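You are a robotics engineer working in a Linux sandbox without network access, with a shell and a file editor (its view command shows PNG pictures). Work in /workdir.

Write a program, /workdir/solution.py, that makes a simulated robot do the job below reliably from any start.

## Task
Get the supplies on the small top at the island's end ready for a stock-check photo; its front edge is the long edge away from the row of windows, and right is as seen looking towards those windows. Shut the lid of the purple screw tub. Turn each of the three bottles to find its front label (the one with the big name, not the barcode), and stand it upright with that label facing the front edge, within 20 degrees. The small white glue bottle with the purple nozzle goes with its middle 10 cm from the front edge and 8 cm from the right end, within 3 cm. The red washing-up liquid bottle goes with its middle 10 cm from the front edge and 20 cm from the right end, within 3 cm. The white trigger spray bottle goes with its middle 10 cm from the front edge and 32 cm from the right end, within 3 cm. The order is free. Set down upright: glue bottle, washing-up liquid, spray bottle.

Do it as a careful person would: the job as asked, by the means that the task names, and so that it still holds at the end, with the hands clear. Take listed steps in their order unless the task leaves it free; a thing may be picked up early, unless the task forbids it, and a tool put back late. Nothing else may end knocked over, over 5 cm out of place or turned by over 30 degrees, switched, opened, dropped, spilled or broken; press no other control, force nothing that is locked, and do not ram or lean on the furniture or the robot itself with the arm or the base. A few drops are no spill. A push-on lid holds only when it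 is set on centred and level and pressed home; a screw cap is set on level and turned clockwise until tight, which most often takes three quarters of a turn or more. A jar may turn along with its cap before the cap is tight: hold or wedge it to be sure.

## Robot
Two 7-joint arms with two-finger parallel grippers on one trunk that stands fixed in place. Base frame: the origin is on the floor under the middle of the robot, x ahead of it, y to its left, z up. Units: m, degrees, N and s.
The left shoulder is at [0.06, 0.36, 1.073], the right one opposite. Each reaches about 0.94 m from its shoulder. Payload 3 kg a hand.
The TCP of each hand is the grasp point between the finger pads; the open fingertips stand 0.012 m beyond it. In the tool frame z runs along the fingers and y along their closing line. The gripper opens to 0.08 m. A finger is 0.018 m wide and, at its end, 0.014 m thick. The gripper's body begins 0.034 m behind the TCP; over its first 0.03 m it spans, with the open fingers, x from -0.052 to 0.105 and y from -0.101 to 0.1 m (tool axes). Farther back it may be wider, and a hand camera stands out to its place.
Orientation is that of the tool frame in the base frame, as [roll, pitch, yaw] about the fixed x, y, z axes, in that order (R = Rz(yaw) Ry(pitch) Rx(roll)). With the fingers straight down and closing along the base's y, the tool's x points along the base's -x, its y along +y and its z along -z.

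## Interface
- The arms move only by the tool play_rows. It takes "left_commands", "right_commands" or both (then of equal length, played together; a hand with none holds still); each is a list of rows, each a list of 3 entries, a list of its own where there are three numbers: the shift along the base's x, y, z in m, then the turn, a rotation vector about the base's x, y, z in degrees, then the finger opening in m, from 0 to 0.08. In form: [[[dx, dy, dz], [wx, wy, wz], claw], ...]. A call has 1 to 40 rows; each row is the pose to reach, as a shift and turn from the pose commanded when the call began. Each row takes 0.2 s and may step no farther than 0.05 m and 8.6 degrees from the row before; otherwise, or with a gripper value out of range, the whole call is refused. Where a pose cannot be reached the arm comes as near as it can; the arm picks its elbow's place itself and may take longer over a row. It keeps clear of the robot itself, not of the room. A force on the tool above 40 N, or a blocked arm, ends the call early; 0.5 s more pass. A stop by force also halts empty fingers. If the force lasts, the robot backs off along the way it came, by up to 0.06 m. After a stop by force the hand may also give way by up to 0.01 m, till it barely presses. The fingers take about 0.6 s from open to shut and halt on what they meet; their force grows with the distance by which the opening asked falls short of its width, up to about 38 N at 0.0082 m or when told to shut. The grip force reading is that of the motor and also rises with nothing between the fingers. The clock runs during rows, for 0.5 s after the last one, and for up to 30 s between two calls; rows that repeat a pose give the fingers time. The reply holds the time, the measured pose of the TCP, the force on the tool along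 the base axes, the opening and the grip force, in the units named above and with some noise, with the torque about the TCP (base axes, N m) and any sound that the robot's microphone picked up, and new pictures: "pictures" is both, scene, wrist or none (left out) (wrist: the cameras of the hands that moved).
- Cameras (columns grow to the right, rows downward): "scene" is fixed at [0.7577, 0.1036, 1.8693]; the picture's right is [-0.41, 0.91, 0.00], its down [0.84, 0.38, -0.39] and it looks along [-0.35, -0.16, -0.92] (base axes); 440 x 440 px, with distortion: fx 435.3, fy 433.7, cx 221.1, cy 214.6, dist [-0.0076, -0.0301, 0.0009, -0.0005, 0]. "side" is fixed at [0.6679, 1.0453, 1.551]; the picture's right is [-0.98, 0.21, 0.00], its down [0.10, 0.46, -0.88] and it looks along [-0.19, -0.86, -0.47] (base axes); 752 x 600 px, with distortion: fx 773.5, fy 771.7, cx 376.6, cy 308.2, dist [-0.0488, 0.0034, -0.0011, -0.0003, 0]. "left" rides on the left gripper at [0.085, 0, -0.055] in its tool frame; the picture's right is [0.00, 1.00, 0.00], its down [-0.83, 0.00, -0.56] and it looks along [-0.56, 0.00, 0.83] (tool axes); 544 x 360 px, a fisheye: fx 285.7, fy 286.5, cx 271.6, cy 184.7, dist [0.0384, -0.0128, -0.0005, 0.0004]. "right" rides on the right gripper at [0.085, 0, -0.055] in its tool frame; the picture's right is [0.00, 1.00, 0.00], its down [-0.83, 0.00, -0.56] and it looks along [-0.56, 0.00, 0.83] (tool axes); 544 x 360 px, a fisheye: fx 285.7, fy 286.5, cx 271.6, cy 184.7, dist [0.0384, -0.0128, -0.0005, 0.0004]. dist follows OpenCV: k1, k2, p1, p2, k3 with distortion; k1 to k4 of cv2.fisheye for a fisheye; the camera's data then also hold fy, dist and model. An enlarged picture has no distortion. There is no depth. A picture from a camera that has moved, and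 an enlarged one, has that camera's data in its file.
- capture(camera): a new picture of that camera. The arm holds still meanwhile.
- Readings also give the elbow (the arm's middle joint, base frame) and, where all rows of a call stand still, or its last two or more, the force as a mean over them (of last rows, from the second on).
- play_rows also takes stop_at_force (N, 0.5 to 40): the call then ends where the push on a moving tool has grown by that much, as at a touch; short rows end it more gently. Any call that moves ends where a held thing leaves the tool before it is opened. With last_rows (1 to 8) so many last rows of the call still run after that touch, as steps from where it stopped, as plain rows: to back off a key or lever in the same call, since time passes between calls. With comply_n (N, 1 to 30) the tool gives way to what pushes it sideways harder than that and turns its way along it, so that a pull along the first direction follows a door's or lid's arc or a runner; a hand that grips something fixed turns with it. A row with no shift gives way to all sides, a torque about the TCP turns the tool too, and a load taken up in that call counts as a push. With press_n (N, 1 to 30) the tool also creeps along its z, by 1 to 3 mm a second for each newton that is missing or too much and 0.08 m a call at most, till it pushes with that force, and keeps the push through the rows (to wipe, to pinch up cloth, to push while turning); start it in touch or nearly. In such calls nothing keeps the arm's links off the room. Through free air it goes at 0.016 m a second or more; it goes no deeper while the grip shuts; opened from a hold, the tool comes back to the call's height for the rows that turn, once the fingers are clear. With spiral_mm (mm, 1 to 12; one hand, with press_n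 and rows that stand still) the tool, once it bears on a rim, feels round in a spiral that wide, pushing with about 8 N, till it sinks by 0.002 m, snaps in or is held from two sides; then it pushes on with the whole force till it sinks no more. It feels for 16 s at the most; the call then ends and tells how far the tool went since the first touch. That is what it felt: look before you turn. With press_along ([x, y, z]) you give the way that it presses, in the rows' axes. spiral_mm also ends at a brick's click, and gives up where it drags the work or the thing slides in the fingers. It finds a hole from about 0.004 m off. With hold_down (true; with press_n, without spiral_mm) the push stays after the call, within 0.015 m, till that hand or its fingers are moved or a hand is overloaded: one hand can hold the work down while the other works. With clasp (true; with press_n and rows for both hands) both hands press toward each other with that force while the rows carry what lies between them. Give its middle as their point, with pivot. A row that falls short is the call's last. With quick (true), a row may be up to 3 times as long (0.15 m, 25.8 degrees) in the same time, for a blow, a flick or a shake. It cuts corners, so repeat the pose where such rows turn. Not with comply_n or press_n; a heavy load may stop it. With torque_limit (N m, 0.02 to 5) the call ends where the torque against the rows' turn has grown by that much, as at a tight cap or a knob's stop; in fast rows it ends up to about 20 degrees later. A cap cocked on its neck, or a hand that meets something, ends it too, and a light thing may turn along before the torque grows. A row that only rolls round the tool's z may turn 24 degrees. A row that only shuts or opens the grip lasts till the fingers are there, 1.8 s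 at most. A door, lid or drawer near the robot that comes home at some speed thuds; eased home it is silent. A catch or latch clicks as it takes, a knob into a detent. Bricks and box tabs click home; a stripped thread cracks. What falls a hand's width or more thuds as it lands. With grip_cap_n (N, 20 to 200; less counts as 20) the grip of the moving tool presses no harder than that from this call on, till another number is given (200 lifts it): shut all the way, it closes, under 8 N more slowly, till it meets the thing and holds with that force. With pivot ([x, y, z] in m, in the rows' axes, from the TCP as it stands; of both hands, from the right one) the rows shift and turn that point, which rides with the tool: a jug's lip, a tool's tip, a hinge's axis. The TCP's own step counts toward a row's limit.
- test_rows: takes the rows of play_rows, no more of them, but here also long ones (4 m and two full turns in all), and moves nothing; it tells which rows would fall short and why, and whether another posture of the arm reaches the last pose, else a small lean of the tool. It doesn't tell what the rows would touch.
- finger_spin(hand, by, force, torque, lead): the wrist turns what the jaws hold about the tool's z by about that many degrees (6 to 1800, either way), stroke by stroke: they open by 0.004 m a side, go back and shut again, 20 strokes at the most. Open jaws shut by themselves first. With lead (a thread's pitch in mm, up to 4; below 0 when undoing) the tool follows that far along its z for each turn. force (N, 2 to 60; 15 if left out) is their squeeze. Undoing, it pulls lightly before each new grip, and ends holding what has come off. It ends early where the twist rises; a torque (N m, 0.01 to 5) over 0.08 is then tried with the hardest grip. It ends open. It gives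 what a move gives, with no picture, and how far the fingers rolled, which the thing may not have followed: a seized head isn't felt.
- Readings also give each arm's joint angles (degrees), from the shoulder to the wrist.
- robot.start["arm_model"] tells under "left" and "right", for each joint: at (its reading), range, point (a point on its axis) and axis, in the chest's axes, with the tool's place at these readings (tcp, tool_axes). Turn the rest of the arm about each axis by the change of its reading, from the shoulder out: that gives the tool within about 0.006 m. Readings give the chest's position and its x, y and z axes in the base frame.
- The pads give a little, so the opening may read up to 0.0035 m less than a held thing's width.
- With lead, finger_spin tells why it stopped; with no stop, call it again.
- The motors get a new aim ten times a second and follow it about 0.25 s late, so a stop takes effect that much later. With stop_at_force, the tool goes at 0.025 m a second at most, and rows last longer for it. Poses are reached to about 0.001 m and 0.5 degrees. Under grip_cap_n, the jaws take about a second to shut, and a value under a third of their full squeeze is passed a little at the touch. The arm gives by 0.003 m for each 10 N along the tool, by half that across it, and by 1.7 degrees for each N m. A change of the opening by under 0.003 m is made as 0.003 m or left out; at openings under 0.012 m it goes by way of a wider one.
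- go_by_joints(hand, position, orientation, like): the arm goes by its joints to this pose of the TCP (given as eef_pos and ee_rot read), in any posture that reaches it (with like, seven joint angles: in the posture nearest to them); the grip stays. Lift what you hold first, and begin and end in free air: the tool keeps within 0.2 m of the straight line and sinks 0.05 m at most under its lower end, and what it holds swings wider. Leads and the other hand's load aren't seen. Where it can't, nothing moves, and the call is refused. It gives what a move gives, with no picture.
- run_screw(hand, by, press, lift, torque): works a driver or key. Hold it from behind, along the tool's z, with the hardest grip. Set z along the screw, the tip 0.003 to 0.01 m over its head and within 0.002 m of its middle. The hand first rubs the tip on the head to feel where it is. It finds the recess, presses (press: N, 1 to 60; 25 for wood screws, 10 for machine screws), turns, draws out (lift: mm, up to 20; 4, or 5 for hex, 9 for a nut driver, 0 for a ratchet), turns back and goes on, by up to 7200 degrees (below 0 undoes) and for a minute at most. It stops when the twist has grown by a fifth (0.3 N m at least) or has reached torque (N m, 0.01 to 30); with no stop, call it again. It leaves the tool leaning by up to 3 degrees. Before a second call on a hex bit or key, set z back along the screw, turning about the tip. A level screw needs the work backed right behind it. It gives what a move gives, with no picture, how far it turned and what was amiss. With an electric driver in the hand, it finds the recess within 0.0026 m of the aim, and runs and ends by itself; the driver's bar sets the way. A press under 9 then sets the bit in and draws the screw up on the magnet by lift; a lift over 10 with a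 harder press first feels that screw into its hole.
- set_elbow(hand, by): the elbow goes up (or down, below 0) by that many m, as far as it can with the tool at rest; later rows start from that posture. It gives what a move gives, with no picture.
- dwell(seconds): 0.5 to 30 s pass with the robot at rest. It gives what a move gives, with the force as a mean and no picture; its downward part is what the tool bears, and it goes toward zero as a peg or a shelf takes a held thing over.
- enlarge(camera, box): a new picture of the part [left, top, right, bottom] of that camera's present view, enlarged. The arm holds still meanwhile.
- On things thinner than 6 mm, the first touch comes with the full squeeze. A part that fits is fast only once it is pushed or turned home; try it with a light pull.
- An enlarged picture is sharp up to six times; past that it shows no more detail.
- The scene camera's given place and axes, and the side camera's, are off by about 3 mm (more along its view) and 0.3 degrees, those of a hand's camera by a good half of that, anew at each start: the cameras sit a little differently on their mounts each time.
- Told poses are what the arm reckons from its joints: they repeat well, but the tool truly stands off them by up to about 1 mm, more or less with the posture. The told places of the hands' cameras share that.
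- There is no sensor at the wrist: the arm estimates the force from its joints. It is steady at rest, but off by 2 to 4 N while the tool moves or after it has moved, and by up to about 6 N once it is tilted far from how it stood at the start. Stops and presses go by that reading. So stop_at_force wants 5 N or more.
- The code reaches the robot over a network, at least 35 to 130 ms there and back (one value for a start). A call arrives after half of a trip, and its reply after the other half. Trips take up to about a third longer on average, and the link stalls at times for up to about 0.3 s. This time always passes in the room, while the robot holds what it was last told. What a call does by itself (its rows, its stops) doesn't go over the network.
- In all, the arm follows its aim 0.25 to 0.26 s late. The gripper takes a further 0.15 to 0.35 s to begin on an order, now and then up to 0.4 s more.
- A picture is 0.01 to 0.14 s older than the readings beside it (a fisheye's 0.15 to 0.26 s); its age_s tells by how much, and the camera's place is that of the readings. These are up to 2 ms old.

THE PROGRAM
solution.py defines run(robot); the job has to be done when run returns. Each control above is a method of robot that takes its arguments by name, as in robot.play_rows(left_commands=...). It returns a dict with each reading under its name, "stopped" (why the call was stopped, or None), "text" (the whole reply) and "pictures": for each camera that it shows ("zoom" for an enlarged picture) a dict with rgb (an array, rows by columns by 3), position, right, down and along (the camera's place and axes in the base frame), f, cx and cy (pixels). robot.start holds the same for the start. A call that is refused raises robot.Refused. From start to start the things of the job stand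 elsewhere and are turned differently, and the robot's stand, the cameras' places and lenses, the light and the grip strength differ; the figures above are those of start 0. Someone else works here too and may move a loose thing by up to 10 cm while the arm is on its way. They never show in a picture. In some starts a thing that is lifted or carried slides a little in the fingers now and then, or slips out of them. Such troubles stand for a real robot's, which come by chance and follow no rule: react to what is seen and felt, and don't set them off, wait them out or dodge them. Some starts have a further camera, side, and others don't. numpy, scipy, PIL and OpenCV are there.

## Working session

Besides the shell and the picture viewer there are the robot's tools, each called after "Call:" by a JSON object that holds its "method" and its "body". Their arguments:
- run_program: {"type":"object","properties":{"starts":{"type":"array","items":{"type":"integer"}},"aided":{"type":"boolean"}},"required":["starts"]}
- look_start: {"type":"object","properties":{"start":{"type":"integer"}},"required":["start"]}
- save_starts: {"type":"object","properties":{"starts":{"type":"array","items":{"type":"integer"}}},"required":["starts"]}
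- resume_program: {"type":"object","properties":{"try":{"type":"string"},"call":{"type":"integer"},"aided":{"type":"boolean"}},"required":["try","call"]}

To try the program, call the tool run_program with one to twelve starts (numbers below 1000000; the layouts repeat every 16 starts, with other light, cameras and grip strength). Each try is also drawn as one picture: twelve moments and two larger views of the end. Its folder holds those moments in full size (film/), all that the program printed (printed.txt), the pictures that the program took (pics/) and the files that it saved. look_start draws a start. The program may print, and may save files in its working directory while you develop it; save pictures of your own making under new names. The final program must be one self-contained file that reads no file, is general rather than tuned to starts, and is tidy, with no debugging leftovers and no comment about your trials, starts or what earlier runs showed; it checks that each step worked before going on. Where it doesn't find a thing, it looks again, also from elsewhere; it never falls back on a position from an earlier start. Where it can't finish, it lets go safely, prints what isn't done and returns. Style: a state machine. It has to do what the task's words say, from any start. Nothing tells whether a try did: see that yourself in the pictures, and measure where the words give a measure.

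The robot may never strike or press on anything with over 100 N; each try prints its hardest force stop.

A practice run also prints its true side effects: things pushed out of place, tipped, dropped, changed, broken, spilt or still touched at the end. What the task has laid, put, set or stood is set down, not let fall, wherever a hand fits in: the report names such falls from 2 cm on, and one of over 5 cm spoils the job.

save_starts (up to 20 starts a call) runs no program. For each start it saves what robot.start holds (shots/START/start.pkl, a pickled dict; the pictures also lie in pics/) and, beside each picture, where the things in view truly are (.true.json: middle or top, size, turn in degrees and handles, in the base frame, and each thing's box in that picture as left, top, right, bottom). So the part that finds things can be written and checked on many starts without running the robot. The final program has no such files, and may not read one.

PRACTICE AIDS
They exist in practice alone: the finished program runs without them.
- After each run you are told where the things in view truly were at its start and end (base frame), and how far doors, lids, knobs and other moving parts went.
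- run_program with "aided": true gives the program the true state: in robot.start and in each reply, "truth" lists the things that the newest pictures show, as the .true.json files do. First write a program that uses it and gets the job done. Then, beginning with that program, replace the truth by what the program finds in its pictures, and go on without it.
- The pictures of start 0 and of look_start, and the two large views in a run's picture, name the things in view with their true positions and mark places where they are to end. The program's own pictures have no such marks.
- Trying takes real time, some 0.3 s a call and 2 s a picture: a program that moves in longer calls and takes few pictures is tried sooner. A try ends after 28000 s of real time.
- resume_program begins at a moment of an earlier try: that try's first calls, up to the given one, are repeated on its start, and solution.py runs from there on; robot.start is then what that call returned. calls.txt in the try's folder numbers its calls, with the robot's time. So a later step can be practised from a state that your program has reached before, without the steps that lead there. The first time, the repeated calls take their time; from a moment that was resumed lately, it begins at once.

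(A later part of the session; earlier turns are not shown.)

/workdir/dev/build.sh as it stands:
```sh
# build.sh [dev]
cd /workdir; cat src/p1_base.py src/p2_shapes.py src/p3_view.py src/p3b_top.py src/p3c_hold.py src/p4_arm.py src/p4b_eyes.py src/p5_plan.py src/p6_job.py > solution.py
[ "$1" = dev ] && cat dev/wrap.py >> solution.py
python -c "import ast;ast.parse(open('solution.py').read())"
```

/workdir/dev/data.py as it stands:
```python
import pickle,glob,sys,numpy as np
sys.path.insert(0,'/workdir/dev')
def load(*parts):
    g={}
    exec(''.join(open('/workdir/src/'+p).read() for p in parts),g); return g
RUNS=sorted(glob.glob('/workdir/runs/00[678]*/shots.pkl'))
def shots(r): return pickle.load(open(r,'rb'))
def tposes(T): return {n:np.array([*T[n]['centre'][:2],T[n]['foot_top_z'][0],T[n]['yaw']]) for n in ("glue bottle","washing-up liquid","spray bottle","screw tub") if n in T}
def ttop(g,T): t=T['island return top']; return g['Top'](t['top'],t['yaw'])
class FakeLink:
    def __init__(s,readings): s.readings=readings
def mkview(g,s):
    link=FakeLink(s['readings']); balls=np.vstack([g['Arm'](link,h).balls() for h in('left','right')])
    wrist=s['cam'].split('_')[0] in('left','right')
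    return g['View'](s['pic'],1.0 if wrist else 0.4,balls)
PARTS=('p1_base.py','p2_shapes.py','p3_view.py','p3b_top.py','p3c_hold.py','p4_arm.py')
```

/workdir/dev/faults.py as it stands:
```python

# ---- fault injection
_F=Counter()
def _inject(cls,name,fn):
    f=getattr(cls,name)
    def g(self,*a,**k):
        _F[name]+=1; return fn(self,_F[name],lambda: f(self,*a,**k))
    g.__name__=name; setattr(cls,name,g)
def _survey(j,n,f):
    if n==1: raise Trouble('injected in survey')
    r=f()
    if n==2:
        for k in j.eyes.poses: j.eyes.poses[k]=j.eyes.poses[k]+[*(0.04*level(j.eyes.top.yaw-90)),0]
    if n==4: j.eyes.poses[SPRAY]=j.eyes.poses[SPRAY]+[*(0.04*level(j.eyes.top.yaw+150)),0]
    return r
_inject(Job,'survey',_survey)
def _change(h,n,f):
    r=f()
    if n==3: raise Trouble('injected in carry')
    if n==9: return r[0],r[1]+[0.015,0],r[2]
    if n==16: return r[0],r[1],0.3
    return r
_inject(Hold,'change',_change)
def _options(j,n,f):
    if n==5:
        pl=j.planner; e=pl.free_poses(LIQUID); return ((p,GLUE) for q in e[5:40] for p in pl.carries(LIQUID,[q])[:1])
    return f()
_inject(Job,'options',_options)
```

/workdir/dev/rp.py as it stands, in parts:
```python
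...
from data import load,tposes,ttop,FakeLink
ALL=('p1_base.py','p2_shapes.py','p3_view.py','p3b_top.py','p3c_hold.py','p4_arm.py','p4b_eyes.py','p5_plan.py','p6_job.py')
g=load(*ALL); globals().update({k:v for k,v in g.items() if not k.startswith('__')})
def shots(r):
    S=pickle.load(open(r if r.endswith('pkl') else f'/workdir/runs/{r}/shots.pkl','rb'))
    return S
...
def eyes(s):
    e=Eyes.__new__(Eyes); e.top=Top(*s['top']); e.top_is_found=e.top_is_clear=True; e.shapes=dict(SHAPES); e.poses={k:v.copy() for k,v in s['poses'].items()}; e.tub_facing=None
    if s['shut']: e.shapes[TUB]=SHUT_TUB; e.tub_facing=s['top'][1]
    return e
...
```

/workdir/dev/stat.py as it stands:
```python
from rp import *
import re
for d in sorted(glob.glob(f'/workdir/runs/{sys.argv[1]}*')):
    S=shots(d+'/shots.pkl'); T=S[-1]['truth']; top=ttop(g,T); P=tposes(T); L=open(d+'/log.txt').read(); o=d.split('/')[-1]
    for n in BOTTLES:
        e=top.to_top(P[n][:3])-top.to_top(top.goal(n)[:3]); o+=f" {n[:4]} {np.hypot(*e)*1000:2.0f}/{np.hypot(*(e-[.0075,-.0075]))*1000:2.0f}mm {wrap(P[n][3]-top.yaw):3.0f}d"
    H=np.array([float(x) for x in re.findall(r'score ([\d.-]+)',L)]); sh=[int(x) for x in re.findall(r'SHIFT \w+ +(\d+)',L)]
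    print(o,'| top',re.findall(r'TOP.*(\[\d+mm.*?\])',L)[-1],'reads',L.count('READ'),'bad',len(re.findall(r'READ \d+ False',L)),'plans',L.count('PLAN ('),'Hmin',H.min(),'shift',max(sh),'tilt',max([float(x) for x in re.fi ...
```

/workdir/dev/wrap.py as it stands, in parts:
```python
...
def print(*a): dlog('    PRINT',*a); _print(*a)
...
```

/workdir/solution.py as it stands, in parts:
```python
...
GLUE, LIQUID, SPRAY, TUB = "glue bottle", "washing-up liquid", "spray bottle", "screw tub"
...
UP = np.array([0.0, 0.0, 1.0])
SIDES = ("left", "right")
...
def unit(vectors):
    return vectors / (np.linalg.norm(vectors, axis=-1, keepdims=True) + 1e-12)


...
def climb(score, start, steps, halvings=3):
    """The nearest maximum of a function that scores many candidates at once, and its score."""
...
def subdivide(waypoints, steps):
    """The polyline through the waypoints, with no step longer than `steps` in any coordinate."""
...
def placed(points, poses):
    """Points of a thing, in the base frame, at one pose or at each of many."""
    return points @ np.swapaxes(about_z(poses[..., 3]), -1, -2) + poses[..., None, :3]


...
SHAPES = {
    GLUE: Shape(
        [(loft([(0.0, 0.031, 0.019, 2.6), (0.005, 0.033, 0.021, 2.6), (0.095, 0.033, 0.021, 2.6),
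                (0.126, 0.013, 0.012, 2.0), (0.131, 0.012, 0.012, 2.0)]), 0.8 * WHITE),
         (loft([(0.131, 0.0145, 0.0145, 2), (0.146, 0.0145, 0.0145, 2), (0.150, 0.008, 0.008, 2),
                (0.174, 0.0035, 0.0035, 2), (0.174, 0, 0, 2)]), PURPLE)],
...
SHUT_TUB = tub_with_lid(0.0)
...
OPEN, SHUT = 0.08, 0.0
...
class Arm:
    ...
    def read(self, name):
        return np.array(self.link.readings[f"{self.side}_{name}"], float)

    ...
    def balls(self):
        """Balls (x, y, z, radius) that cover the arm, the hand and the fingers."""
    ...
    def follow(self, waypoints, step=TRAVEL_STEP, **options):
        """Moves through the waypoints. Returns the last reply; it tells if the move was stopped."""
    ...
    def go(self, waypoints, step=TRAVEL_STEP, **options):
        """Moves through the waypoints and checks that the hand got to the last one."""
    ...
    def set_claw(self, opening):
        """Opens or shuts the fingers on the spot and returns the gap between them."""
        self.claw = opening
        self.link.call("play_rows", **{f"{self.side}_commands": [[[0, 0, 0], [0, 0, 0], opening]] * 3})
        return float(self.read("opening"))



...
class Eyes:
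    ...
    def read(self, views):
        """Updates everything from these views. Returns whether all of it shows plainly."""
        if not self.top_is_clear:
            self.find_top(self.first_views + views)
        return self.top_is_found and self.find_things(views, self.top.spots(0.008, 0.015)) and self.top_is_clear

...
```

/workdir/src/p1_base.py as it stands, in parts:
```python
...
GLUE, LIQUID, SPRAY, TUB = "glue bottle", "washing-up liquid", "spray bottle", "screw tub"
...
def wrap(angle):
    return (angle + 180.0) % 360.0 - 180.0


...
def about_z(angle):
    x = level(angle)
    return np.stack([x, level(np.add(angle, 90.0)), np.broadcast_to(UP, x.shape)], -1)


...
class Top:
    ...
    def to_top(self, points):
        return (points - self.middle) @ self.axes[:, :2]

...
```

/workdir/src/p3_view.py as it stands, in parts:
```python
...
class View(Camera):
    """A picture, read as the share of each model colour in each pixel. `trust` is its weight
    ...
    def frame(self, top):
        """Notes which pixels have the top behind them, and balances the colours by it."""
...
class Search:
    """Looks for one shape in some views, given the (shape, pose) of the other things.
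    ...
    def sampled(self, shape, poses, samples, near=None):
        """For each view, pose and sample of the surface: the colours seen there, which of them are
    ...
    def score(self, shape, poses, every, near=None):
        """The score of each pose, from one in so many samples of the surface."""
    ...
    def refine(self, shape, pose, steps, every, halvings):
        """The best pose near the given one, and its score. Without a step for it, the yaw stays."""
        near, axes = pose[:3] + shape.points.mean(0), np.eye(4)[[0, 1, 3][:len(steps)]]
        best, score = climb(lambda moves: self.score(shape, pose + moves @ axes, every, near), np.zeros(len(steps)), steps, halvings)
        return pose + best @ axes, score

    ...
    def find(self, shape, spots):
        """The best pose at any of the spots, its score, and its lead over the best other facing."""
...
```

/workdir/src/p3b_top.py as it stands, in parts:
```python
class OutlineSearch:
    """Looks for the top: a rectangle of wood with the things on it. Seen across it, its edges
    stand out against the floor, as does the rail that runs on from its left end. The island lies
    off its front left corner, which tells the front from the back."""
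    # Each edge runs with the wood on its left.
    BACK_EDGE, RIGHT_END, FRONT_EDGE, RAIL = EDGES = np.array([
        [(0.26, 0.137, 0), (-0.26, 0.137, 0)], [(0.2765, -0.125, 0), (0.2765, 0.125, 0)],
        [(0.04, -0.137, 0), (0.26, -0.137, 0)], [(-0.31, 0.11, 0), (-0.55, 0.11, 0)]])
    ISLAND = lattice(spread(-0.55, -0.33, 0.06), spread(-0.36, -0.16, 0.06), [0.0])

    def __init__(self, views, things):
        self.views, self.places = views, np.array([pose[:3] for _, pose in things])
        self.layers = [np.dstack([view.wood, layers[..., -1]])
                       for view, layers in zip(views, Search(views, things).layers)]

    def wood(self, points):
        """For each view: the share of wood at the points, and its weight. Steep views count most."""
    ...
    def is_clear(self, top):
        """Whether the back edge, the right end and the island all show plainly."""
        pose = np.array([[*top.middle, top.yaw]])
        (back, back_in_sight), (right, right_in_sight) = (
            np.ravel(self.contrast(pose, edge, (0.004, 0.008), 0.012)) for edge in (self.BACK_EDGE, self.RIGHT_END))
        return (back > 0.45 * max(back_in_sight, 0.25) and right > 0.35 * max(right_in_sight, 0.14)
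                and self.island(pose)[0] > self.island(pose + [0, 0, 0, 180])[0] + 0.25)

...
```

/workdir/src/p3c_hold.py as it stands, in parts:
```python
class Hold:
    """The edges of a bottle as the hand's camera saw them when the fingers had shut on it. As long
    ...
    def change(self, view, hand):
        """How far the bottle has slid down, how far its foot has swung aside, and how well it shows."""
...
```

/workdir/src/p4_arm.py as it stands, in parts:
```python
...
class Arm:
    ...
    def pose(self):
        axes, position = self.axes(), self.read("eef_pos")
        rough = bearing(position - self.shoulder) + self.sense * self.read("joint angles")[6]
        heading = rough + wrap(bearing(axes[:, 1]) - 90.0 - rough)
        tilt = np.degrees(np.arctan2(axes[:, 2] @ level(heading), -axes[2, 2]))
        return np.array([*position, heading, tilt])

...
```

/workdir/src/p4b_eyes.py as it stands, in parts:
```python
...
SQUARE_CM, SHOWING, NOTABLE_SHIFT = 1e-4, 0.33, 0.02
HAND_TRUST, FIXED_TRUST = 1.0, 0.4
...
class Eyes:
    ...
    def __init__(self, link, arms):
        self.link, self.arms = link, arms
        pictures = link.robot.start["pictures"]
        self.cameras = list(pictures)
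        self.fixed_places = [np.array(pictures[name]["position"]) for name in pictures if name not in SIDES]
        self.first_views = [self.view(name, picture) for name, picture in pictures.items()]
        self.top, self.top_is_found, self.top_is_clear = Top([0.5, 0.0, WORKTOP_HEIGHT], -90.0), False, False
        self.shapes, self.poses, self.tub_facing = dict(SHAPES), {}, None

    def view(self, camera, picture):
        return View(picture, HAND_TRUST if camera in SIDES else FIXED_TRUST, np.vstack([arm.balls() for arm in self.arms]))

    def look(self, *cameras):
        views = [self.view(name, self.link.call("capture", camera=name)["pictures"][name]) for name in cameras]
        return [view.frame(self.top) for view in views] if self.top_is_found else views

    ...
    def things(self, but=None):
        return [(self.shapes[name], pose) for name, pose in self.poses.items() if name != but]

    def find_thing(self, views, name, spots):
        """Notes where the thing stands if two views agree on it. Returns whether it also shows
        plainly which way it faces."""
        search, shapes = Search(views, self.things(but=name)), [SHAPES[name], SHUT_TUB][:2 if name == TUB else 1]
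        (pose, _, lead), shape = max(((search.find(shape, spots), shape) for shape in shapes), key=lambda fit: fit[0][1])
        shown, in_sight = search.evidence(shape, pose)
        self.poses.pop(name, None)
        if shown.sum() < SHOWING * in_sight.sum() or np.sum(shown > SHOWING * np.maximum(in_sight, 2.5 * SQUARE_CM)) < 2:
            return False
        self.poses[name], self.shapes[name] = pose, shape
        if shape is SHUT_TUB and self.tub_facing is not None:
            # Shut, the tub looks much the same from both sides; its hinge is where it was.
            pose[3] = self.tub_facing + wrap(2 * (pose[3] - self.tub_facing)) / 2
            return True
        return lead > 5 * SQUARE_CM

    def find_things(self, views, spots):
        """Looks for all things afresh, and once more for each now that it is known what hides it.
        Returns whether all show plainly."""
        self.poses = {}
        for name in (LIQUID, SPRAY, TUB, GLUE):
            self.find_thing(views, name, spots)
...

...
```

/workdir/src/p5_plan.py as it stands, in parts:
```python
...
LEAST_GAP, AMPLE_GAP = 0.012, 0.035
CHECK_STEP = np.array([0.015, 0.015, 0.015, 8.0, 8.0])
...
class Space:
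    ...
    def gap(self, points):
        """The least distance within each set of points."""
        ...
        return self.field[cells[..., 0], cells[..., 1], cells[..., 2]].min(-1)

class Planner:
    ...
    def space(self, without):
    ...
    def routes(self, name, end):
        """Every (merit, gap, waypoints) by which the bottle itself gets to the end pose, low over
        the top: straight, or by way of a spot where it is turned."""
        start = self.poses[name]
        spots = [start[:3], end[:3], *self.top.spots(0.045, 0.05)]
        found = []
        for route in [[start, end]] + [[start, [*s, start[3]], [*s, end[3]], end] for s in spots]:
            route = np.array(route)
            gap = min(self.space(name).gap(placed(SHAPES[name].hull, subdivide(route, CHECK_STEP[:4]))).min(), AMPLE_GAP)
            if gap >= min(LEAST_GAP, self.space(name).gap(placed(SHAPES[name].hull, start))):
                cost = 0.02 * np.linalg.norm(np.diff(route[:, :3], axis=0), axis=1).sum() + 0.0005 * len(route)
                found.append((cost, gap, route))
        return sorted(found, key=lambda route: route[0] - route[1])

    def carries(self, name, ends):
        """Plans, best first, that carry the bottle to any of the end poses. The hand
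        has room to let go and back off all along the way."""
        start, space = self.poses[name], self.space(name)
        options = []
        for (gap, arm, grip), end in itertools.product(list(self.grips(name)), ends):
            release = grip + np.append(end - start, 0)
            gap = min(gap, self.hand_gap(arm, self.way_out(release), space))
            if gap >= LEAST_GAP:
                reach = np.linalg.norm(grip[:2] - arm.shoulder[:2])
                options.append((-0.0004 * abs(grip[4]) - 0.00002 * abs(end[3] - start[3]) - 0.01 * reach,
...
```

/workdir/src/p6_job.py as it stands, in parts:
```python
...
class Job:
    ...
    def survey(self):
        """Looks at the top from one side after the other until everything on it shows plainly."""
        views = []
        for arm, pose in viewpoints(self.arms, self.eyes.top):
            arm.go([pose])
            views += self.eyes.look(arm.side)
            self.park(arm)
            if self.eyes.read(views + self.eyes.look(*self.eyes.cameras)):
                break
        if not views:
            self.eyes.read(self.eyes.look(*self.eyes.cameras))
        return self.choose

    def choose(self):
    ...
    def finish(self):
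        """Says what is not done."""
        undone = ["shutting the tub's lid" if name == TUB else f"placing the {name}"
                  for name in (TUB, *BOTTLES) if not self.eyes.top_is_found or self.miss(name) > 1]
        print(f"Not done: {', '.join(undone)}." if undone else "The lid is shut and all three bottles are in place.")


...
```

Call:
{"method": "run_program", "body": {"starts": [34,38,41], "aided": true}}

```text
start 34: the program ran to its end; ended at 424 s after 418 calls; force stops 0; side effects: none; picture: runs/014_start34/film.png
truly, at the start (base frame, m): screw tub lid middle [0.413, 0.639, 0.987], turned to 105.0 degrees (shut 0.0, open 115.0); glue bottle middle [0.561, 0.185, 0.957], turned 78.0 degrees; island return top top [0.49, 0.394, 0.87], turned -90.0 degrees; washing-up liquid middle [0.559, 0.328, 0.982], turned -9.0 degrees; spray bottle middle [0.564, 0.483, 1.005], turned 30.0 degrees; spray bottle trigger middle [0.532, 0.464, 1.095], turned to -0.0 degrees (shut 0.0, open 20.0); screw tub middle [0.413, 0.58, 0.905], turned -90.0 degrees
truly, at the end (base frame, m): screw tub lid middle [0.414, 0.579, 0.942], turned to -0.0 degrees (shut 0.0, open 115.0); glue bottle middle [0.449, 0.195, 0.958], turned -96.0 degrees; island return top top [0.49, 0.394, 0.87], turned -90.0 degrees; washing-up liquid middle [0.451, 0.317, 0.983], turned -86.0 degrees; spray bottle middle [0.449, 0.44, 1.005], turned -90.0 degrees; spray bottle trigger middle [0.449, 0.476, 1.095], turned to -0.0 degrees (shut 0.0, open 20.0)
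truly, parts that move: screw tub lid turns from 0 (shut) to 115 (open) degrees: 105 at the start, -0 to 105 on the way, -0 at the end; spray bottle trigger turns from 0 (shut) to 20 (open) degrees: -0 at the start, -0 to -0 on the way, -0 at the end
Trouble in survey: injected in survey.
The screw tub is not where it was.
The spray bottle is not where it was.
Trouble in carry: injected in carry.
The glue bottle does not sit in the fingers as it did.
The glue bottle does not sit in the fingers as it did.
The lid is shut and all three bottles are in place.

start 38: the program ran to its end; ended at 418 s after 433 calls; force stops 0; side effects: none; picture: runs/014_start38/film.png
truly, at the start (base frame, m): screw tub lid middle [0.765, 0.143, 0.987], turned to 105.0 degrees (shut 0.0, open 115.0); glue bottle middle [0.586, -0.23, 0.957], turned -48.0 degrees; island return top top [0.59, -0.103, 0.87], turned -135.0 degrees; washing-up liquid middle [0.67, -0.155, 0.982], turned -27.0 degrees; spray bottle middle [0.76, -0.063, 1.005], turned -15.0 degrees; spray bottle trigger middle [0.724, -0.053, 1.095], turned to -0.0 degrees (shut 0.0, open 20.0); screw tub middle [0.723, 0.101, 0.905], turned -135.0 degrees
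truly, at the end (base frame, m): screw tub lid middle [0.723, 0.1, 0.942], turned to -0.0 degrees (shut 0.0, open 115.0); glue bottle middle [0.423, -0.218, 0.957], turned -138.0 degrees; island return top top [0.59, -0.103, 0.87], turned -135.0 degrees; washing-up liquid middle [0.509, -0.134, 0.983], turned -135.0 degrees; spray bottle middle [0.6, -0.041, 1.005], turned -135.0 degrees
truly, parts that move: screw tub lid turns from 0 (shut) to 115 (open) degrees: 105 at the start, -0 to 105 on the way, -0 at the end; spray bottle trigger turns from 0 (shut) to 20 (open) degrees: -0 at the start, -0 to -0 on the way, -0 at the end
Trouble in survey: injected in survey.
The glue bottle is not where it was.
Trouble in carry: injected in carry.
The spray bottle is not where it was.
The glue bottle does not sit in the fingers as it did.
The washing-up liquid does not sit in the fingers as it did.
The lid is shut and all three bottles are in place.

start 41: the program ran to its end; ended at 455 s after 406 calls; force stops 0; side effects: none; picture: runs/014_start41/film.png
truly, at the start (base frame, m): screw tub lid middle [0.39, 0.598, 0.987], turned to 105.0 degrees (shut 0.0, open 115.0); glue bottle middle [0.509, 0.06, 0.957], turned 159.0 degrees; island return top top [0.44, 0.294, 0.87], turned -90.0 degrees; washing-up liquid middle [0.517, 0.263, 0.982], turned -94.0 degrees; spray bottle middle [0.508, 0.428, 1.005], turned 30.0 degrees; spray bottle trigger middle [0.476, 0.409, 1.095], turned to -0.0 degrees (shut 0.0, open 20.0); screw tub middle [0.39, 0.539, 0.905], turned -90.0 degrees
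truly, at the end (base frame, m): screw tub lid middle [0.39, 0.538, 0.942], turned to -0.0 degrees (shut 0.0, open 115.0); glue bottle middle [0.401, 0.095, 0.958], turned -90.0 degrees; island return top top [0.44, 0.294, 0.87], turned -90.0 degrees; washing-up liquid middle [0.401, 0.211, 0.983], turned -92.0 degrees; spray bottle middle [0.399, 0.336, 1.005], turned -90.0 degrees; spray bottle trigger middle [0.399, 0.372, 1.095], turned to -0.0 degrees (shut 0.0, open 20.0); screw tub middle [0.39, 0.538, 0.905], turned -90.0 degrees
truly, parts that move: screw tub lid turns from 0 (shut) to 115 (open) degrees: 105 at the start, -0 to 105 on the way, -0 at the end; spray bottle trigger turns from 0 (shut) to 20 (open) degrees: -0 at the start, -0 to -0 on the way, -0 at the end
Trouble in survey: injected in survey.
The glue bottle is not where it was.
The spray bottle is not where it was.
Trouble in carry: injected in carry.
The glue bottle does not sit in the fingers as it did.
The washing-up liquid does not sit in the fingers as it did.
The spray bottle is not where it was.
The lid is shut and all three bottles are in place.
```

```bash
cd /workdir; dev/py dev/stat.py 014; grep -B12 "spray bottle is not where" runs/014_start41/log.txt | tail -13 | cut -c1-190; grep -h "  grip  *[lr] n3 \| grip  *[lr] n3 " runs/014*/log.txt | awk '{for(i=1;i<=NF;i++) if($i=="op") printf "%s/%s ",$(i+1),$(i+2)}'
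```

```text
014_start34 glue  1/11mm  -6d wash  3/14mm   4d spra  6/15mm   0d | top [4mm 0.4d] reads 9 bad 0 plans 8 Hmin 1.03 shift 11 tilt 1.0 ['787']
014_start38 glue  3/13mm  -3d wash  5/15mm   0d spra 11/21mm   0d | top [3mm 0.2d] reads 9 bad 0 plans 8 Hmin 1.05 shift 16 tilt 1.0 ['780']
014_start41 glue  1/12mm   0d wash  3/10mm  -2d spra  2/12mm   0d | top [1mm 0.2d] reads 10 bad 0 plans 9 Hmin 1.02 shift 9 tilt 1.0 ['767']
    SHIFT screw 2 [2mm 2d] 
    SHIFT glue  5 [2mm 6d] 
268  317.9 grip       l n2 [0.5174, 0.2616, 1.07] [-180, 0, 31] F [1.5, 1.2, 0.2] op 0.08 0.1 q [94, -49, -69, 130, -46, 78, -101]  
269  319.8 grip       l n3 [0.5174, 0.2615, 1.07] [-180, 0, 31] F [1.9, 0.8, 0.4] op 0.0301 19.2 q [94, -49, -69, 130, -46, 78, -101]  
271  322.4 carry      l n5 [0.5184, 0.2618, 1.0836] [180, 0, 32] F [0.3, 0.4, 0.4] op 0.0298 20.0 q [94, -49, -67, 129, -45, 79, -101]  
    HOLD slide 13 lean [-1. -0.] score 1.12
    PRINT The washing-up liquid does not sit in the fingers as it did.
    HOLD slide 13 lean [-2.  1.] score 1.11
277  324.3 regrip     l n3 [0.5185, 0.2617, 1.0836] [180, 0, 32] F [-0.2, 1.0, 7.5] op 0.0298 19.7 q [94, -49, -67, 129, -45, 79, -101]  
278  326.9 regrip     l n3 [0.5185, 0.2617, 1.0837] [180, 0, 32] F [0.7, 0.2, 0.5] op 0.08 0.1 q [94, -49, -67, 129, -45, 79, -101]  
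    SHIFT washi 3 [4mm -5d] *
    SHIFT spray GONE [3mm 2d] 
    PRINT The spray bottle is not where it was.
0.0293/16.4 0.03/20.1 0.0293/15.2 0.0293/16.3 0.0293/14.8 0.0304/20.0 0.0239/41.0 0.029/15.7 0.0294/15.4 0.029/15.4 0.0301/19.7 0.0301/20.5 0.0301/20.1 0.0241/41.5 0.0293/14.4 0.0301/19.0 0.0293/14.3 0.0293/14.5 0.0301/19.2 0.0303/18.7 0.024/23.9 
```

View /workdir/runs/014_start38/film.png

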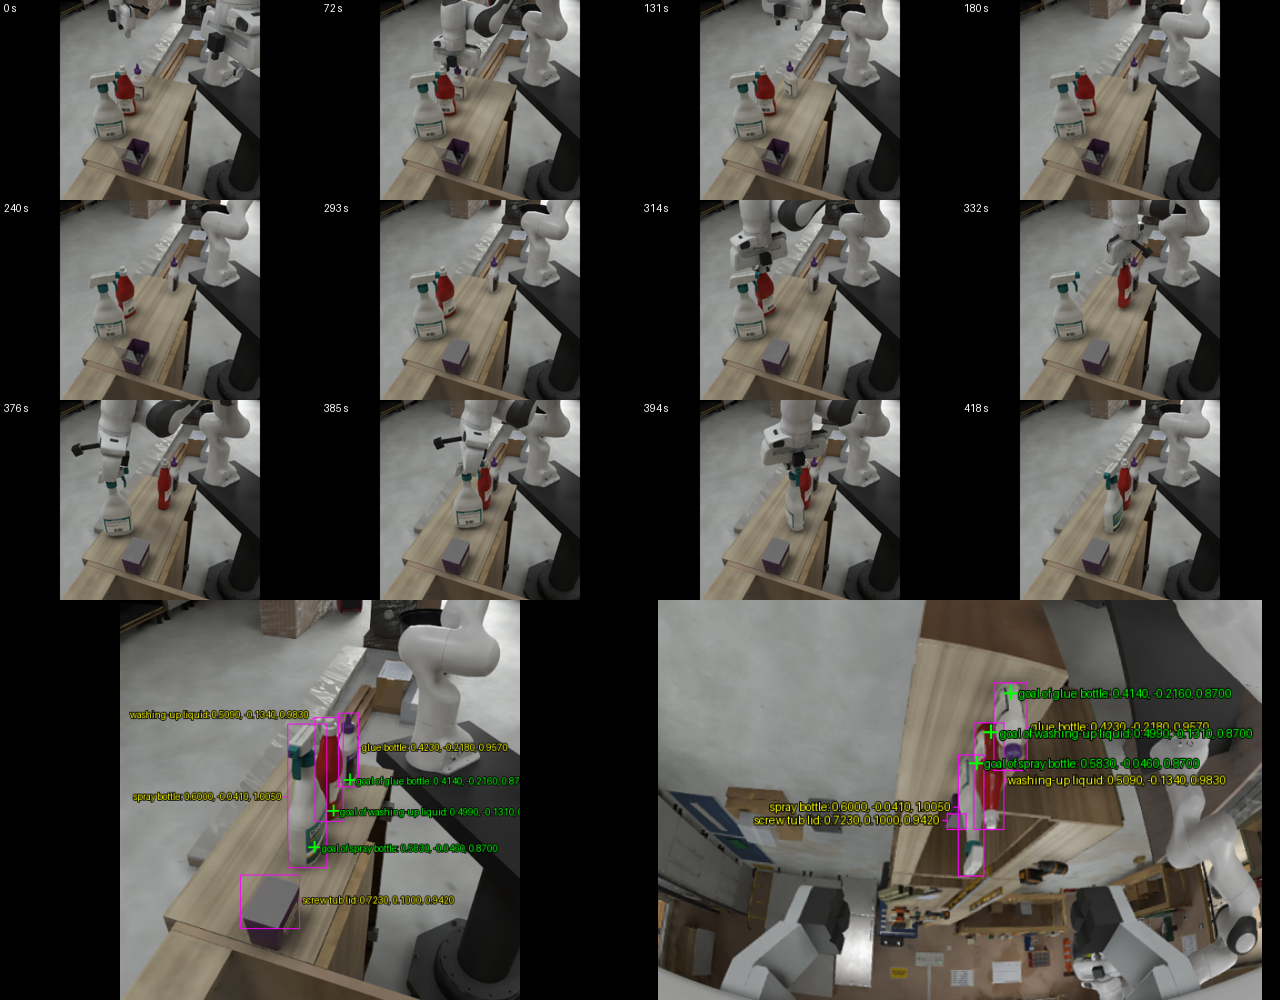

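```bash
cd /workdir && sed -i 's/e-\[.0075,-.0075\]/e-[.004,-.0045]/' dev/stat.py && cat > /tmp/a.py <<'EOF'
from rp import *
D={}
for r in sorted(glob.glob('/workdir/runs/01[0124]*/shots.pkl')):
    S=shots(r)
    for a,s in zip(S[:-1],S[1:]):
        if a['tag']=='grip' and s['tag']=='carry':
            n=a['plan'][0]; P=tposes(a['truth']); d=a['poses'][n]-P[n]; h=Arm(FakeLink(a['readings']),a['plan'][1]).pose()
            D.setdefault((n[:4],'grip',round(abs(wrap(h[3]-P[n][3]))/180) if n==SPRAY else 0),[]).append([*((d[:3]@about_z(P[n][3]))[:2]*1000),wrap(d[3]),*((d[:3]@about_z(h[3]))[:2]*1000)])
        if a['tag']=='survey' and s['tag']=='approach':
            P=tposes(a['truth'])
            for n,p in s['poses'].items():
                d=p-P[n]
                if np.linalg.norm(d[:2])<0.02: D.setdefault((n[:4],'survey',0),[]).append([*((d[:3]@about_z(P[n][3]))[:2]*1000),wrap(d[3])])
    t=ttop(g,S[-1]['truth']); D.setdefault(('top','',0),[]).append([*t.to_top(S[-1]['top'][0])*1000,wrap(S[-1]['top'][1]-t.yaw)])
for k,v in sorted(D.items()): print(k,len(v),np.mean(v,0).round(1),np.std(v,0).round(1))
EOF
dev/py /tmp/a.py
```

```text
('glue', 'grip', 0) 37 [-0.2 -0.6  3.1 -0.4 -0. ] [1.2 1.4 3.4 1.8 0.7]
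('glue', 'survey', 0) 100 [-0.1 -0.4  2.4] [1.9 1.8 3.3]
('scre', 'survey', 0) 100 [ 0.2  0.3 -0.5] [1.7 1.9 1.7]
('spra', 'grip', 0) 16 [ 3.   0.1 -0.   3.   0.1] [2.2 0.7 0.3 2.2 0.8]
('spra', 'grip', 1) 8 [ 3.1  0.1  0.2 -3.1 -0.1] [2.4 0.6 0.2 2.4 0.6]
('spra', 'survey', 0) 97 [ 2.8 -0.9  0.2] [1.7 1.7 2.4]
('top', '', 0) 21 [-0.6  1.7  0.1] [3.9 2.  0.3]
('wash', 'grip', 0) 31 [-0.7 -0.1  0.4  0.5 -0.2] [1.2 1.4 3.5 1.8 0.8]
('wash', 'survey', 0) 100 [ 0.3 -0.   0.5] [1.7 1.8 3. ]
```

```bash
cd /workdir && sh dev/build.sh && awk 'length>120{print NR": "$0}' solution.py; python - <<'EOF'
import ast,re
s=open('/workdir/solution.py').read(); t=ast.parse(s)
names=set()
for n in ast.walk(t):
    if isinstance(n,(ast.FunctionDef,ast.ClassDef)): names.add(n.name)
    if isinstance(n,ast.Name) and isinstance(n.ctx,ast.Store): names.add(n.id)
    if isinstance(n,ast.Attribute) and isinstance(n.ctx,ast.Store): names.add(n.attr)
print([n for n in names if len(re.findall(r'\b'+n+r'\b',s))<2])
EOF
grep -n -B3 -A1 "^# ----\|^class OutlineSearch\|^class Hold" solution.py | cut -c1-60; python -m pyflakes solution.py; python -m pycodestyle --max-line-length=120 solution.py | head
```

```text
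328:         return tensor / (cv2.GaussianBlur(tensor[..., 0] + tensor[..., 2], (0, 0), 2 + 2 * blur) + (0.010 / blur) ** 2)[..., None]
406:         best, score = climb(lambda moves: self.score(shape, pose + moves @ axes, every, near), np.zeros(len(steps)), steps, halvings)
412:         return np.transpose([[np.einsum("pnk,pn->", paint * telling * other, visible) for other in (np.minimum(colours, paint), paint)]
442:         fits = sorted((self.refine(shape, poses[k], (0.004, 0.004, 8.0), 3, 1) for k in (first, second)), key=lambda fit: -fit[1])
473:         points, out = placed(subdivide(edge, spacing), poses), about_z(poses[:, 3]) @ np.cross(unit(edge[1] - edge[0]), UP)
531:         rows, columns = np.nonzero((nearest >= 0) & free & (strength > 1.3) & (strength >= 0.8 * ndimage.maximum_filter(strength, 3)))
545:         turns = Rotation.from_rotvec(np.stack([tries[:, 2] / self.height, -tries[:, 1] / self.height, np.radians(tries[:, 3])], -1))
546:         points = (self.points - self.hand[:3] - tries[:, :1, None] * UP) @ np.swapaxes(turns.as_matrix(), 1, 2) + self.hand[:3]
777:         return View(picture, HAND_TRUST if camera in SIDES else FIXED_TRUST, np.vstack([arm.balls() for arm in self.arms]))
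796:         (pose, _, lead), shape = max(((search.find(shape, spots), shape) for shape in shapes), key=lambda fit: fit[0][1])
799:         if shown.sum() < SHOWING * in_sight.sum() or np.sum(shown > SHOWING * np.maximum(in_sight, 2.5 * SQUARE_CM)) < 2:
963:             gap = min(self.space(name).gap(placed(SHAPES[name].hull, subdivide(route, CHECK_STEP[:4]))).min(), AMPLE_GAP)
['RAIL', 'FRONT_EDGE']
26-SIDES = ("left", "right")
27-
28-
29:# -------------------------------------------------------
30-
--
121-        return max(np.linalg.norm(off[:2]) / PLACE_TOLER
122-
123-
124:# ------------------------------------------------------
125-# A thing's pose is [x, y, z, yaw] of the middle of its 
--
256-
257-
258-
259:# ------------------------------------------------------
260-
--
445-        return *self.refine(shape, fits[0][0], (0.002, 0
446-
447-
448:class OutlineSearch:
449-    """Looks for the top: a rectangle of wood with the t
--
518-        return Top([x, y, WORKTOP_HEIGHT], yaw)
519-
520-
521:class Hold:
522-    """The edges of a bottle as the hand's camera saw th
--
558-                           for start in starts), key=lam
559-        return best[0], about_z(hand[3] - self.hand[3])[
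560-
561:# ------------------------------------------------------
562-# A hand's pose is [x, y, z, heading, tilt]. With no til
--
754-
755-
756-
757:# ------------------------------------------------------
758-
--
840-        shown, in_sight = search.evidence(shape, found).
841-        return found - pose if shown > SHOWING * in_sigh
842-
843:# ------------------------------------------------------
844-
--
1050-                    yield plans[0], name
1051-
1052-
1053:# -----------------------------------------------------
1054-
python3.13: No module named pyflakes
python3.13: No module named pycodestyle
```

```bash
cd /workdir && python - <<'EOF'
def edit(p,*pairs):
    p='/workdir/src/'+p; s=open(p).read()
    for a,b in pairs:
        assert s.count(a)==1,(p,a,s.count(a)); s=s.replace(a,b)
    open(p,'w').write(s)
edit('p3_view.py',
('''        return tensor / (cv2.GaussianBlur(tensor[..., 0] + tensor[..., 2], (0, 0), 2 + 2 * blur) + (0.010 / blur) ** 2)[..., None]''',
'''        around = cv2.GaussianBlur(tensor[..., 0] + tensor[..., 2], (0, 0), 2 + 2 * blur)
        return tensor / (around[..., None] + (0.010 / blur) ** 2)'''),
('''        best, score = climb(lambda moves: self.score(shape, pose + moves @ axes, every, near), np.zeros(len(steps)), steps, halvings)''',
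'''        best, score = climb(lambda moves: self.score(shape, pose + moves @ axes, every, near),
                            np.zeros(len(steps)), steps, halvings)'''),
('''        return np.transpose([[np.einsum("pnk,pn->", paint * telling * other, visible) for other in (np.minimum(colours, paint), paint)]
                             for colours, telling, visible in self.sampled(shape, pose[None], slice(None))])''',
'''        areas = []
        for colours, telling, visible in self.sampled(shape, pose[None], slice(None)):
            weights = paint * telling * visible[..., None]
            areas.append((np.sum(weights * np.minimum(colours, paint)), np.sum(weights * paint)))
        return np.transpose(areas)'''),
('''        fits = sorted((self.refine(shape, poses[k], (0.004, 0.004, 8.0), 3, 1) for k in (first, second)), key=lambda fit: -fit[1])
        apart = abs(wrap(fits[0][0][3] - fits[1][0][3])) > 30
        lead = fits[0][1] - (fits[1][1] if apart else scores[second])
        return *self.refine(shape, fits[0][0], (0.002, 0.002, 4.0), 2, 2), lead''',
'''        fits = [self.refine(shape, poses[k], (0.004, 0.004, 8.0), 3, 1) for k in (first, second)]
        (pose, score), (rival, rival_score) = sorted(fits, key=lambda fit: -fit[1])
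        lead = score - (rival_score if abs(wrap(pose[3] - rival[3])) > 30 else scores[second])
        return *self.refine(shape, pose, (0.002, 0.002, 4.0), 2, 2), lead'''))
edit('p3b_top.py',
('''        points, out = placed(subdivide(edge, spacing), poses), about_z(poses[:, 3]) @ np.cross(unit(edge[1] - edge[0]), UP)''',
'''        points = placed(subdivide(edge, spacing), poses)
        out = about_z(poses[:, 3]) @ np.cross(unit(edge[1] - edge[0]), UP)'''),
('''    # Each edge runs with the wood on its left.
    BACK_EDGE, RIGHT_END, FRONT_EDGE, RAIL = EDGES = np.array([
        [(0.26, 0.137, 0), (-0.26, 0.137, 0)], [(0.2765, -0.125, 0), (0.2765, 0.125, 0)],
        [(0.04, -0.137, 0), (0.26, -0.137, 0)], [(-0.31, 0.11, 0), (-0.55, 0.11, 0)]])
''','''    # In the top's frame. Each edge runs with the wood on its left.
    BACK_EDGE = np.array([(0.26, 0.137, 0), (-0.26, 0.137, 0)])
    RIGHT_END = np.array([(0.2765, -0.125, 0), (0.2765, 0.125, 0)])
    FRONT_EDGE = np.array([(0.04, -0.137, 0), (0.26, -0.137, 0)])
    RAIL = np.array([(-0.31, 0.11, 0), (-0.55, 0.11, 0)])
    EDGES = BACK_EDGE, RIGHT_END, FRONT_EDGE, RAIL
'''))
edit('p3c_hold.py',
('''        rows, columns = np.nonzero((nearest >= 0) & free & (strength > 1.3) & (strength >= 0.8 * ndimage.maximum_filter(strength, 3)))''',
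'''        ridges = (strength > 1.3) & (strength >= 0.8 * ndimage.maximum_filter(strength, 3))
        rows, columns = np.nonzero((nearest >= 0) & free & ridges)'''),
('''        turns = Rotation.from_rotvec(np.stack([tries[:, 2] / self.height, -tries[:, 1] / self.height, np.radians(tries[:, 3])], -1))
        points = (self.points - self.hand[:3] - tries[:, :1, None] * UP) @ np.swapaxes(turns.as_matrix(), 1, 2) + self.hand[:3]''',
'''        slide, x, y, twist = tries.T
        turns = Rotation.from_rotvec(np.stack([y / self.height, -x / self.height, np.radians(twist)], -1)).as_matrix()
        points = (self.points - self.hand[:3] - slide[:, None, None] * UP) @ np.swapaxes(turns, 1, 2) + self.hand[:3]'''))
edit('p4b_eyes.py',
('''        return View(picture, HAND_TRUST if camera in SIDES else FIXED_TRUST, np.vstack([arm.balls() for arm in self.arms]))''',
'''        robot = np.vstack([arm.balls() for arm in self.arms])
        return View(picture, HAND_TRUST if camera in SIDES else FIXED_TRUST, robot)'''),
('''        search, shapes = Search(views, self.things(but=name)), [SHAPES[name], SHUT_TUB][:2 if name == TUB else 1]
        (pose, _, lead), shape = max(((search.find(shape, spots), shape) for shape in shapes), key=lambda fit: fit[0][1])
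''','''        search = Search(views, self.things(but=name))
        shapes = (SHAPES[TUB], SHUT_TUB) if name == TUB else (SHAPES[name],)
        pose, _, lead, shape = max(((*search.find(shape, spots), shape) for shape in shapes), key=lambda fit: fit[1])
'''),
('''        self.poses.pop(name, None)
        if shown.sum() < SHOWING * in_sight.sum() or np.sum(shown > SHOWING * np.maximum(in_sight, 2.5 * SQUARE_CM)) < 2:
            return False
''','''        witnesses = np.sum(shown > SHOWING * np.maximum(in_sight, 2.5 * SQUARE_CM))
        if witnesses < 2 or shown.sum() < SHOWING * in_sight.sum():
            self.poses.pop(name, None)
            return False
'''),
('''        self.top, self.top_is_found, self.top_is_clear =''','''        # Until the top is found, this stand-in only serves to aim the cameras ahead of the robot.
        self.top, self.top_is_found, self.top_is_clear ='''))
edit('p5_plan.py',
('''        start = self.poses[name]
        spots = [start[:3], end[:3]''','''        start, space, hull = self.poses[name], self.space(name), SHAPES[name].hull
        spots = [start[:3], end[:3]'''),
('''            gap = min(self.space(name).gap(placed(SHAPES[name].hull, subdivide(route, CHECK_STEP[:4]))).min(), AMPLE_GAP)
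            if gap >= min(LEAST_GAP, self.space(name).gap(placed(SHAPES[name].hull, start))):''',
'''            gap = min(space.gap(placed(hull, subdivide(route, CHECK_STEP[:4]))).min(), AMPLE_GAP)
            if gap >= min(LEAST_GAP, space.gap(placed(hull, start))):'''),
('''Every (merit, gap, waypoints) by''','''Every (cost, gap, waypoints) by'''),
('''        """Plans, best first, that carry the bottle to any of the end poses. The hand
        has room to let go and back off all along the way."""''','''        """Plans, best first, that carry the bottle to any of the end poses. The hand has room to
        let go and back off all along the way."""'''))
edit('p6_job.py',
('''            arm.go([pose])
            views += self.eyes.look(arm.side)
''','''            if not arm.follow([pose])["stopped"]:
                views += self.eyes.look(arm.side)
'''),
('''            if self.eyes.read(views + self.eyes.look(*self.eyes.cameras)):
                break
        if not views:
            self.eyes.read(self.eyes.look(*self.eyes.cameras))
        return self.choose''','''            if self.eyes.read(views + self.eyes.look(*self.eyes.cameras)):
                return self.choose
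        # No side is left to look from: what all the views show together has to do.
        self.eyes.read(views + self.eyes.look(*self.eyes.cameras))
        self.eyes.top_is_clear = self.eyes.top_is_found
        return self.choose'''),
('''        """Says what is not done."""
''','''        """Says what is not done. A bottle that is still held hangs just over the top and is let go."""
        if self.hold:
            self.hold = None
            self.plan.arm.set_claw(OPEN)
'''))
EOF
cat > dev/build.sh <<'EOF'
# build.sh [dev]
cd /workdir; python - <<'PY'
P='p1_base p2_shapes p3_view p3b_top p3c_hold p4_arm p4b_eyes p5_plan p6_job'.split()
open('solution.py','w').write('\n\n\n'.join(open(f'src/{p}.py').read().strip('\n') for p in P)+'\n')
PY
[ "$1" = dev ] && cat dev/wrap.py >> solution.py
python -c "import ast;ast.parse(open('solution.py').read())"
EOF
sh dev/build.sh; awk 'length>120{print NR": "$0}' solution.py; cat > /tmp/a.py <<'EOF'
from rp import *
S=shots('014_start38'); A=[s for s in S if s['tag']=='survey'][:5]; V=[view(s) for s in A]; e=eyes(A[0]); print(e.find_things(V,e.top.spots(0.008,0.015)),{k[:4]:(v-tposes(A[0]['truth'])[k]).round(3) for k,v in e.poses.items()})
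t=OutlineSearch(V,e.things()).find(); print(t.middle,t.yaw,OutlineSearch(V,e.things()).is_clear(t))
k=[i for i,s in enumerate(S) if s['tag']=='carry'][0]; a,b=S[k-1],S[k]; n,h=a['plan']; hp=lambda s:Arm(FakeLink(s['readings']),h).pose()
print(Hold(view(a),SHAPES[n],a['poses'][n],hp(a)).change(view(b),hp(b)))
EOF
dev/py /tmp/a.py; sed -n '/^# -* state machine/,$p' solution.py | head -120
```

```text
True {'wash': array([ 1.000e-03, -1.000e-03,  0.000e+00,  3.565e+02]), 'spra': array([ 0.004, -0.002,  0.   ,  0.   ]), 'scre': array([1.000e-03, 0.000e+00, 0.000e+00, 3.585e+02]), 'glue': array([ 2.00e-03, -1.00e-03,  0.00e+00,  3.65e+02])}
[ 0.59291511 -0.10776308  0.87      ] -134.5 True
(np.float64(0.0), array([0., 0.]), np.float64(1.3839069975700216))
# ----------------------------------------------------------------------------- state machine

ORDER_BONUS = {TUB: 0.004, GLUE: 0.004, LIQUID: 0.0, SPRAY: -0.025}
WORTH_A_MOVE, WORTH_A_DETOUR = 0.45, 0.75
BESIDE_GOAL = lattice([-0.013, 0.0, 0.013], [-0.013, 0.0, 0.013])
MOST_STEPS, MOST_TRIES, MOST_REGRIPS, MOST_ALARMS, MOST_TROUBLES = 30, 6, 6, 5, 15
NOTABLE_SLIDE, NOTABLE_LEAN, TRACKED = 0.005, 0.012, 0.6
STRETCH = np.array([0.03, 0.03, 0.03, 50.0, 50.0])
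FIRM_GRIP, PRESS_FORCES = 13, (12, 22, 30, 37)


class Job:
    """Each state is a method that does one thing, checks it and returns the next state:

    clear_view > survey > choose > approach > grip > carry > set_down > withdraw > rise > survey ...
                            |         |        ^-- regrip <-'             ^
                          finish      '> swing_lid > press_lid -----------'

    Trouble in any state leads to recover."""

    def __init__(self, robot):
        self.link = Link(robot)
        self.arms = [Arm(self.link, side) for side in SIDES]
        self.eyes = Eyes(self.link, self.arms)
        self.planner = self.plan = self.hold = self.freed = None
        self.lid_clicked = False
        self.steps = self.regrips = self.alarms = self.troubles = 0
        self.tries, self.failures = Counter(), Counter()

    def run(self):
        state = self.clear_view
        while state:
            try:
                state = state()
            except Trouble as trouble:
                print(f"Trouble in {state.__name__}: {trouble}.")
                self.troubles += 1
                state = self.recover if self.troubles < MOST_TROUBLES + 3 else self.finish

    # What the states have in common.

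    def park(self, arm):
        arm.go([parking_pose(arm, self.eyes.top, self.eyes.fixed_places)])

    def miss(self, name):
        """How far a thing's step is from done: more than 1 if the task would not accept it."""
        if name == TUB:
            return 0.0 if self.lid_clicked and self.eyes.shapes[TUB] is SHUT_TUB else np.inf
        return self.eyes.top.miss(name, self.eyes.poses[name]) if name in self.eyes.poses else np.inf

    def wanted(self, miss):
        return [name for name in self.eyes.poses if self.miss(name) > miss and self.tries[name] < MOST_TRIES]

    def options(self):
        """Each (plan, the step that it makes room for), the most direct first. After a failure, a
        thing is tried in another way."""
        plans = []
        for name in self.wanted(WORTH_A_MOVE):
            ways = self.planner.plans(name)[:4]
            plans += ways[self.failures[name] % len(ways):] if ways else []
        for plan in sorted(plans, key=lambda plan: -plan.merit - ORDER_BONUS[plan.name] - (plan.name == self.freed)):
            yield plan, None
        for name in self.wanted(WORTH_A_DETOUR):
            if name != TUB:
                yield from ((plan, None) for plan in self.planner.to_goal(name, BESIDE_GOAL)[:4])
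        yield from self.planner.detours(self.wanted(WORTH_A_DETOUR))

    def others_stay(self, views):
        """Whether all that the step is to keep clear of still stands where the plan has it."""
        for name in self.eyes.poses:
            if name != self.plan.name and self.alarms < MOST_ALARMS and self.eyes.shift_of(views, name) is None:
                print(f"The {name} is not where it was.")
                self.alarms += 1
                return False
        return True

    def recheck(self):
        """Looks again from where the hand is and corrects its aim. Returns whether the plan still holds."""
        name, arm, poses = self.plan[1:]
        views = self.eyes.look_closely(arm)
        shift = self.eyes.shift_of(views, name)
        if shift is None:
            print(f"The {name} is not where it was.")
            self.failures[name] += 1
            return False
        self.eyes.poses[name] = self.eyes.poses[name] + shift
        poses[:len(poses) if name == TUB else 1, :4] += shift
        return self.others_stay(views)

    def stand_bottle(self):
        """Lowers the held bottle until the top bears it, brings it upright if it leans, and lets go."""
        name, arm, hold = self.plan.name, self.plan.arm, self.hold
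        for _ in range(3):
            slide, lean, score = hold.change(*self.eyes.look(arm.side), arm.pose())
            tracked = score >= TRACKED
            height = hold.hand[2] + (np.clip(slide, 0, LIFT) if tracked else 0) - 0.002
            arm.follow([raised(arm.pose(), height - arm.pose()[2])], SETTLING_STEP, stop_at_force=12)
            if not tracked or np.linalg.norm(lean) < 0.008:
                break
            arm.follow([arm.pose() + [*lean, 0, 0, 0]], CAREFUL_STEP)
        arm.set_claw(OPEN)
        self.hold = None
        self.eyes.poses[name] = hold.bottle(arm.pose())
        self.eyes.poses[name][2] = self.eyes.top.height

    # The states.

    def clear_view(self):
        """Takes both arms out of the cameras' way."""
        if not self.eyes.top_is_found:
            self.eyes.find_top(self.eyes.first_views)
        for arm in self.arms:
            pose = arm.pose()
            arm.follow([raised(pose, max(0.0, self.eyes.top.height + TRAVEL_HEIGHT + 0.02 - pose[2]))])
            self.park(arm)
        return self.survey

    def survey(self):
        """Looks at the top from one side after the other until everything on it shows plainly."""
        views = []
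```

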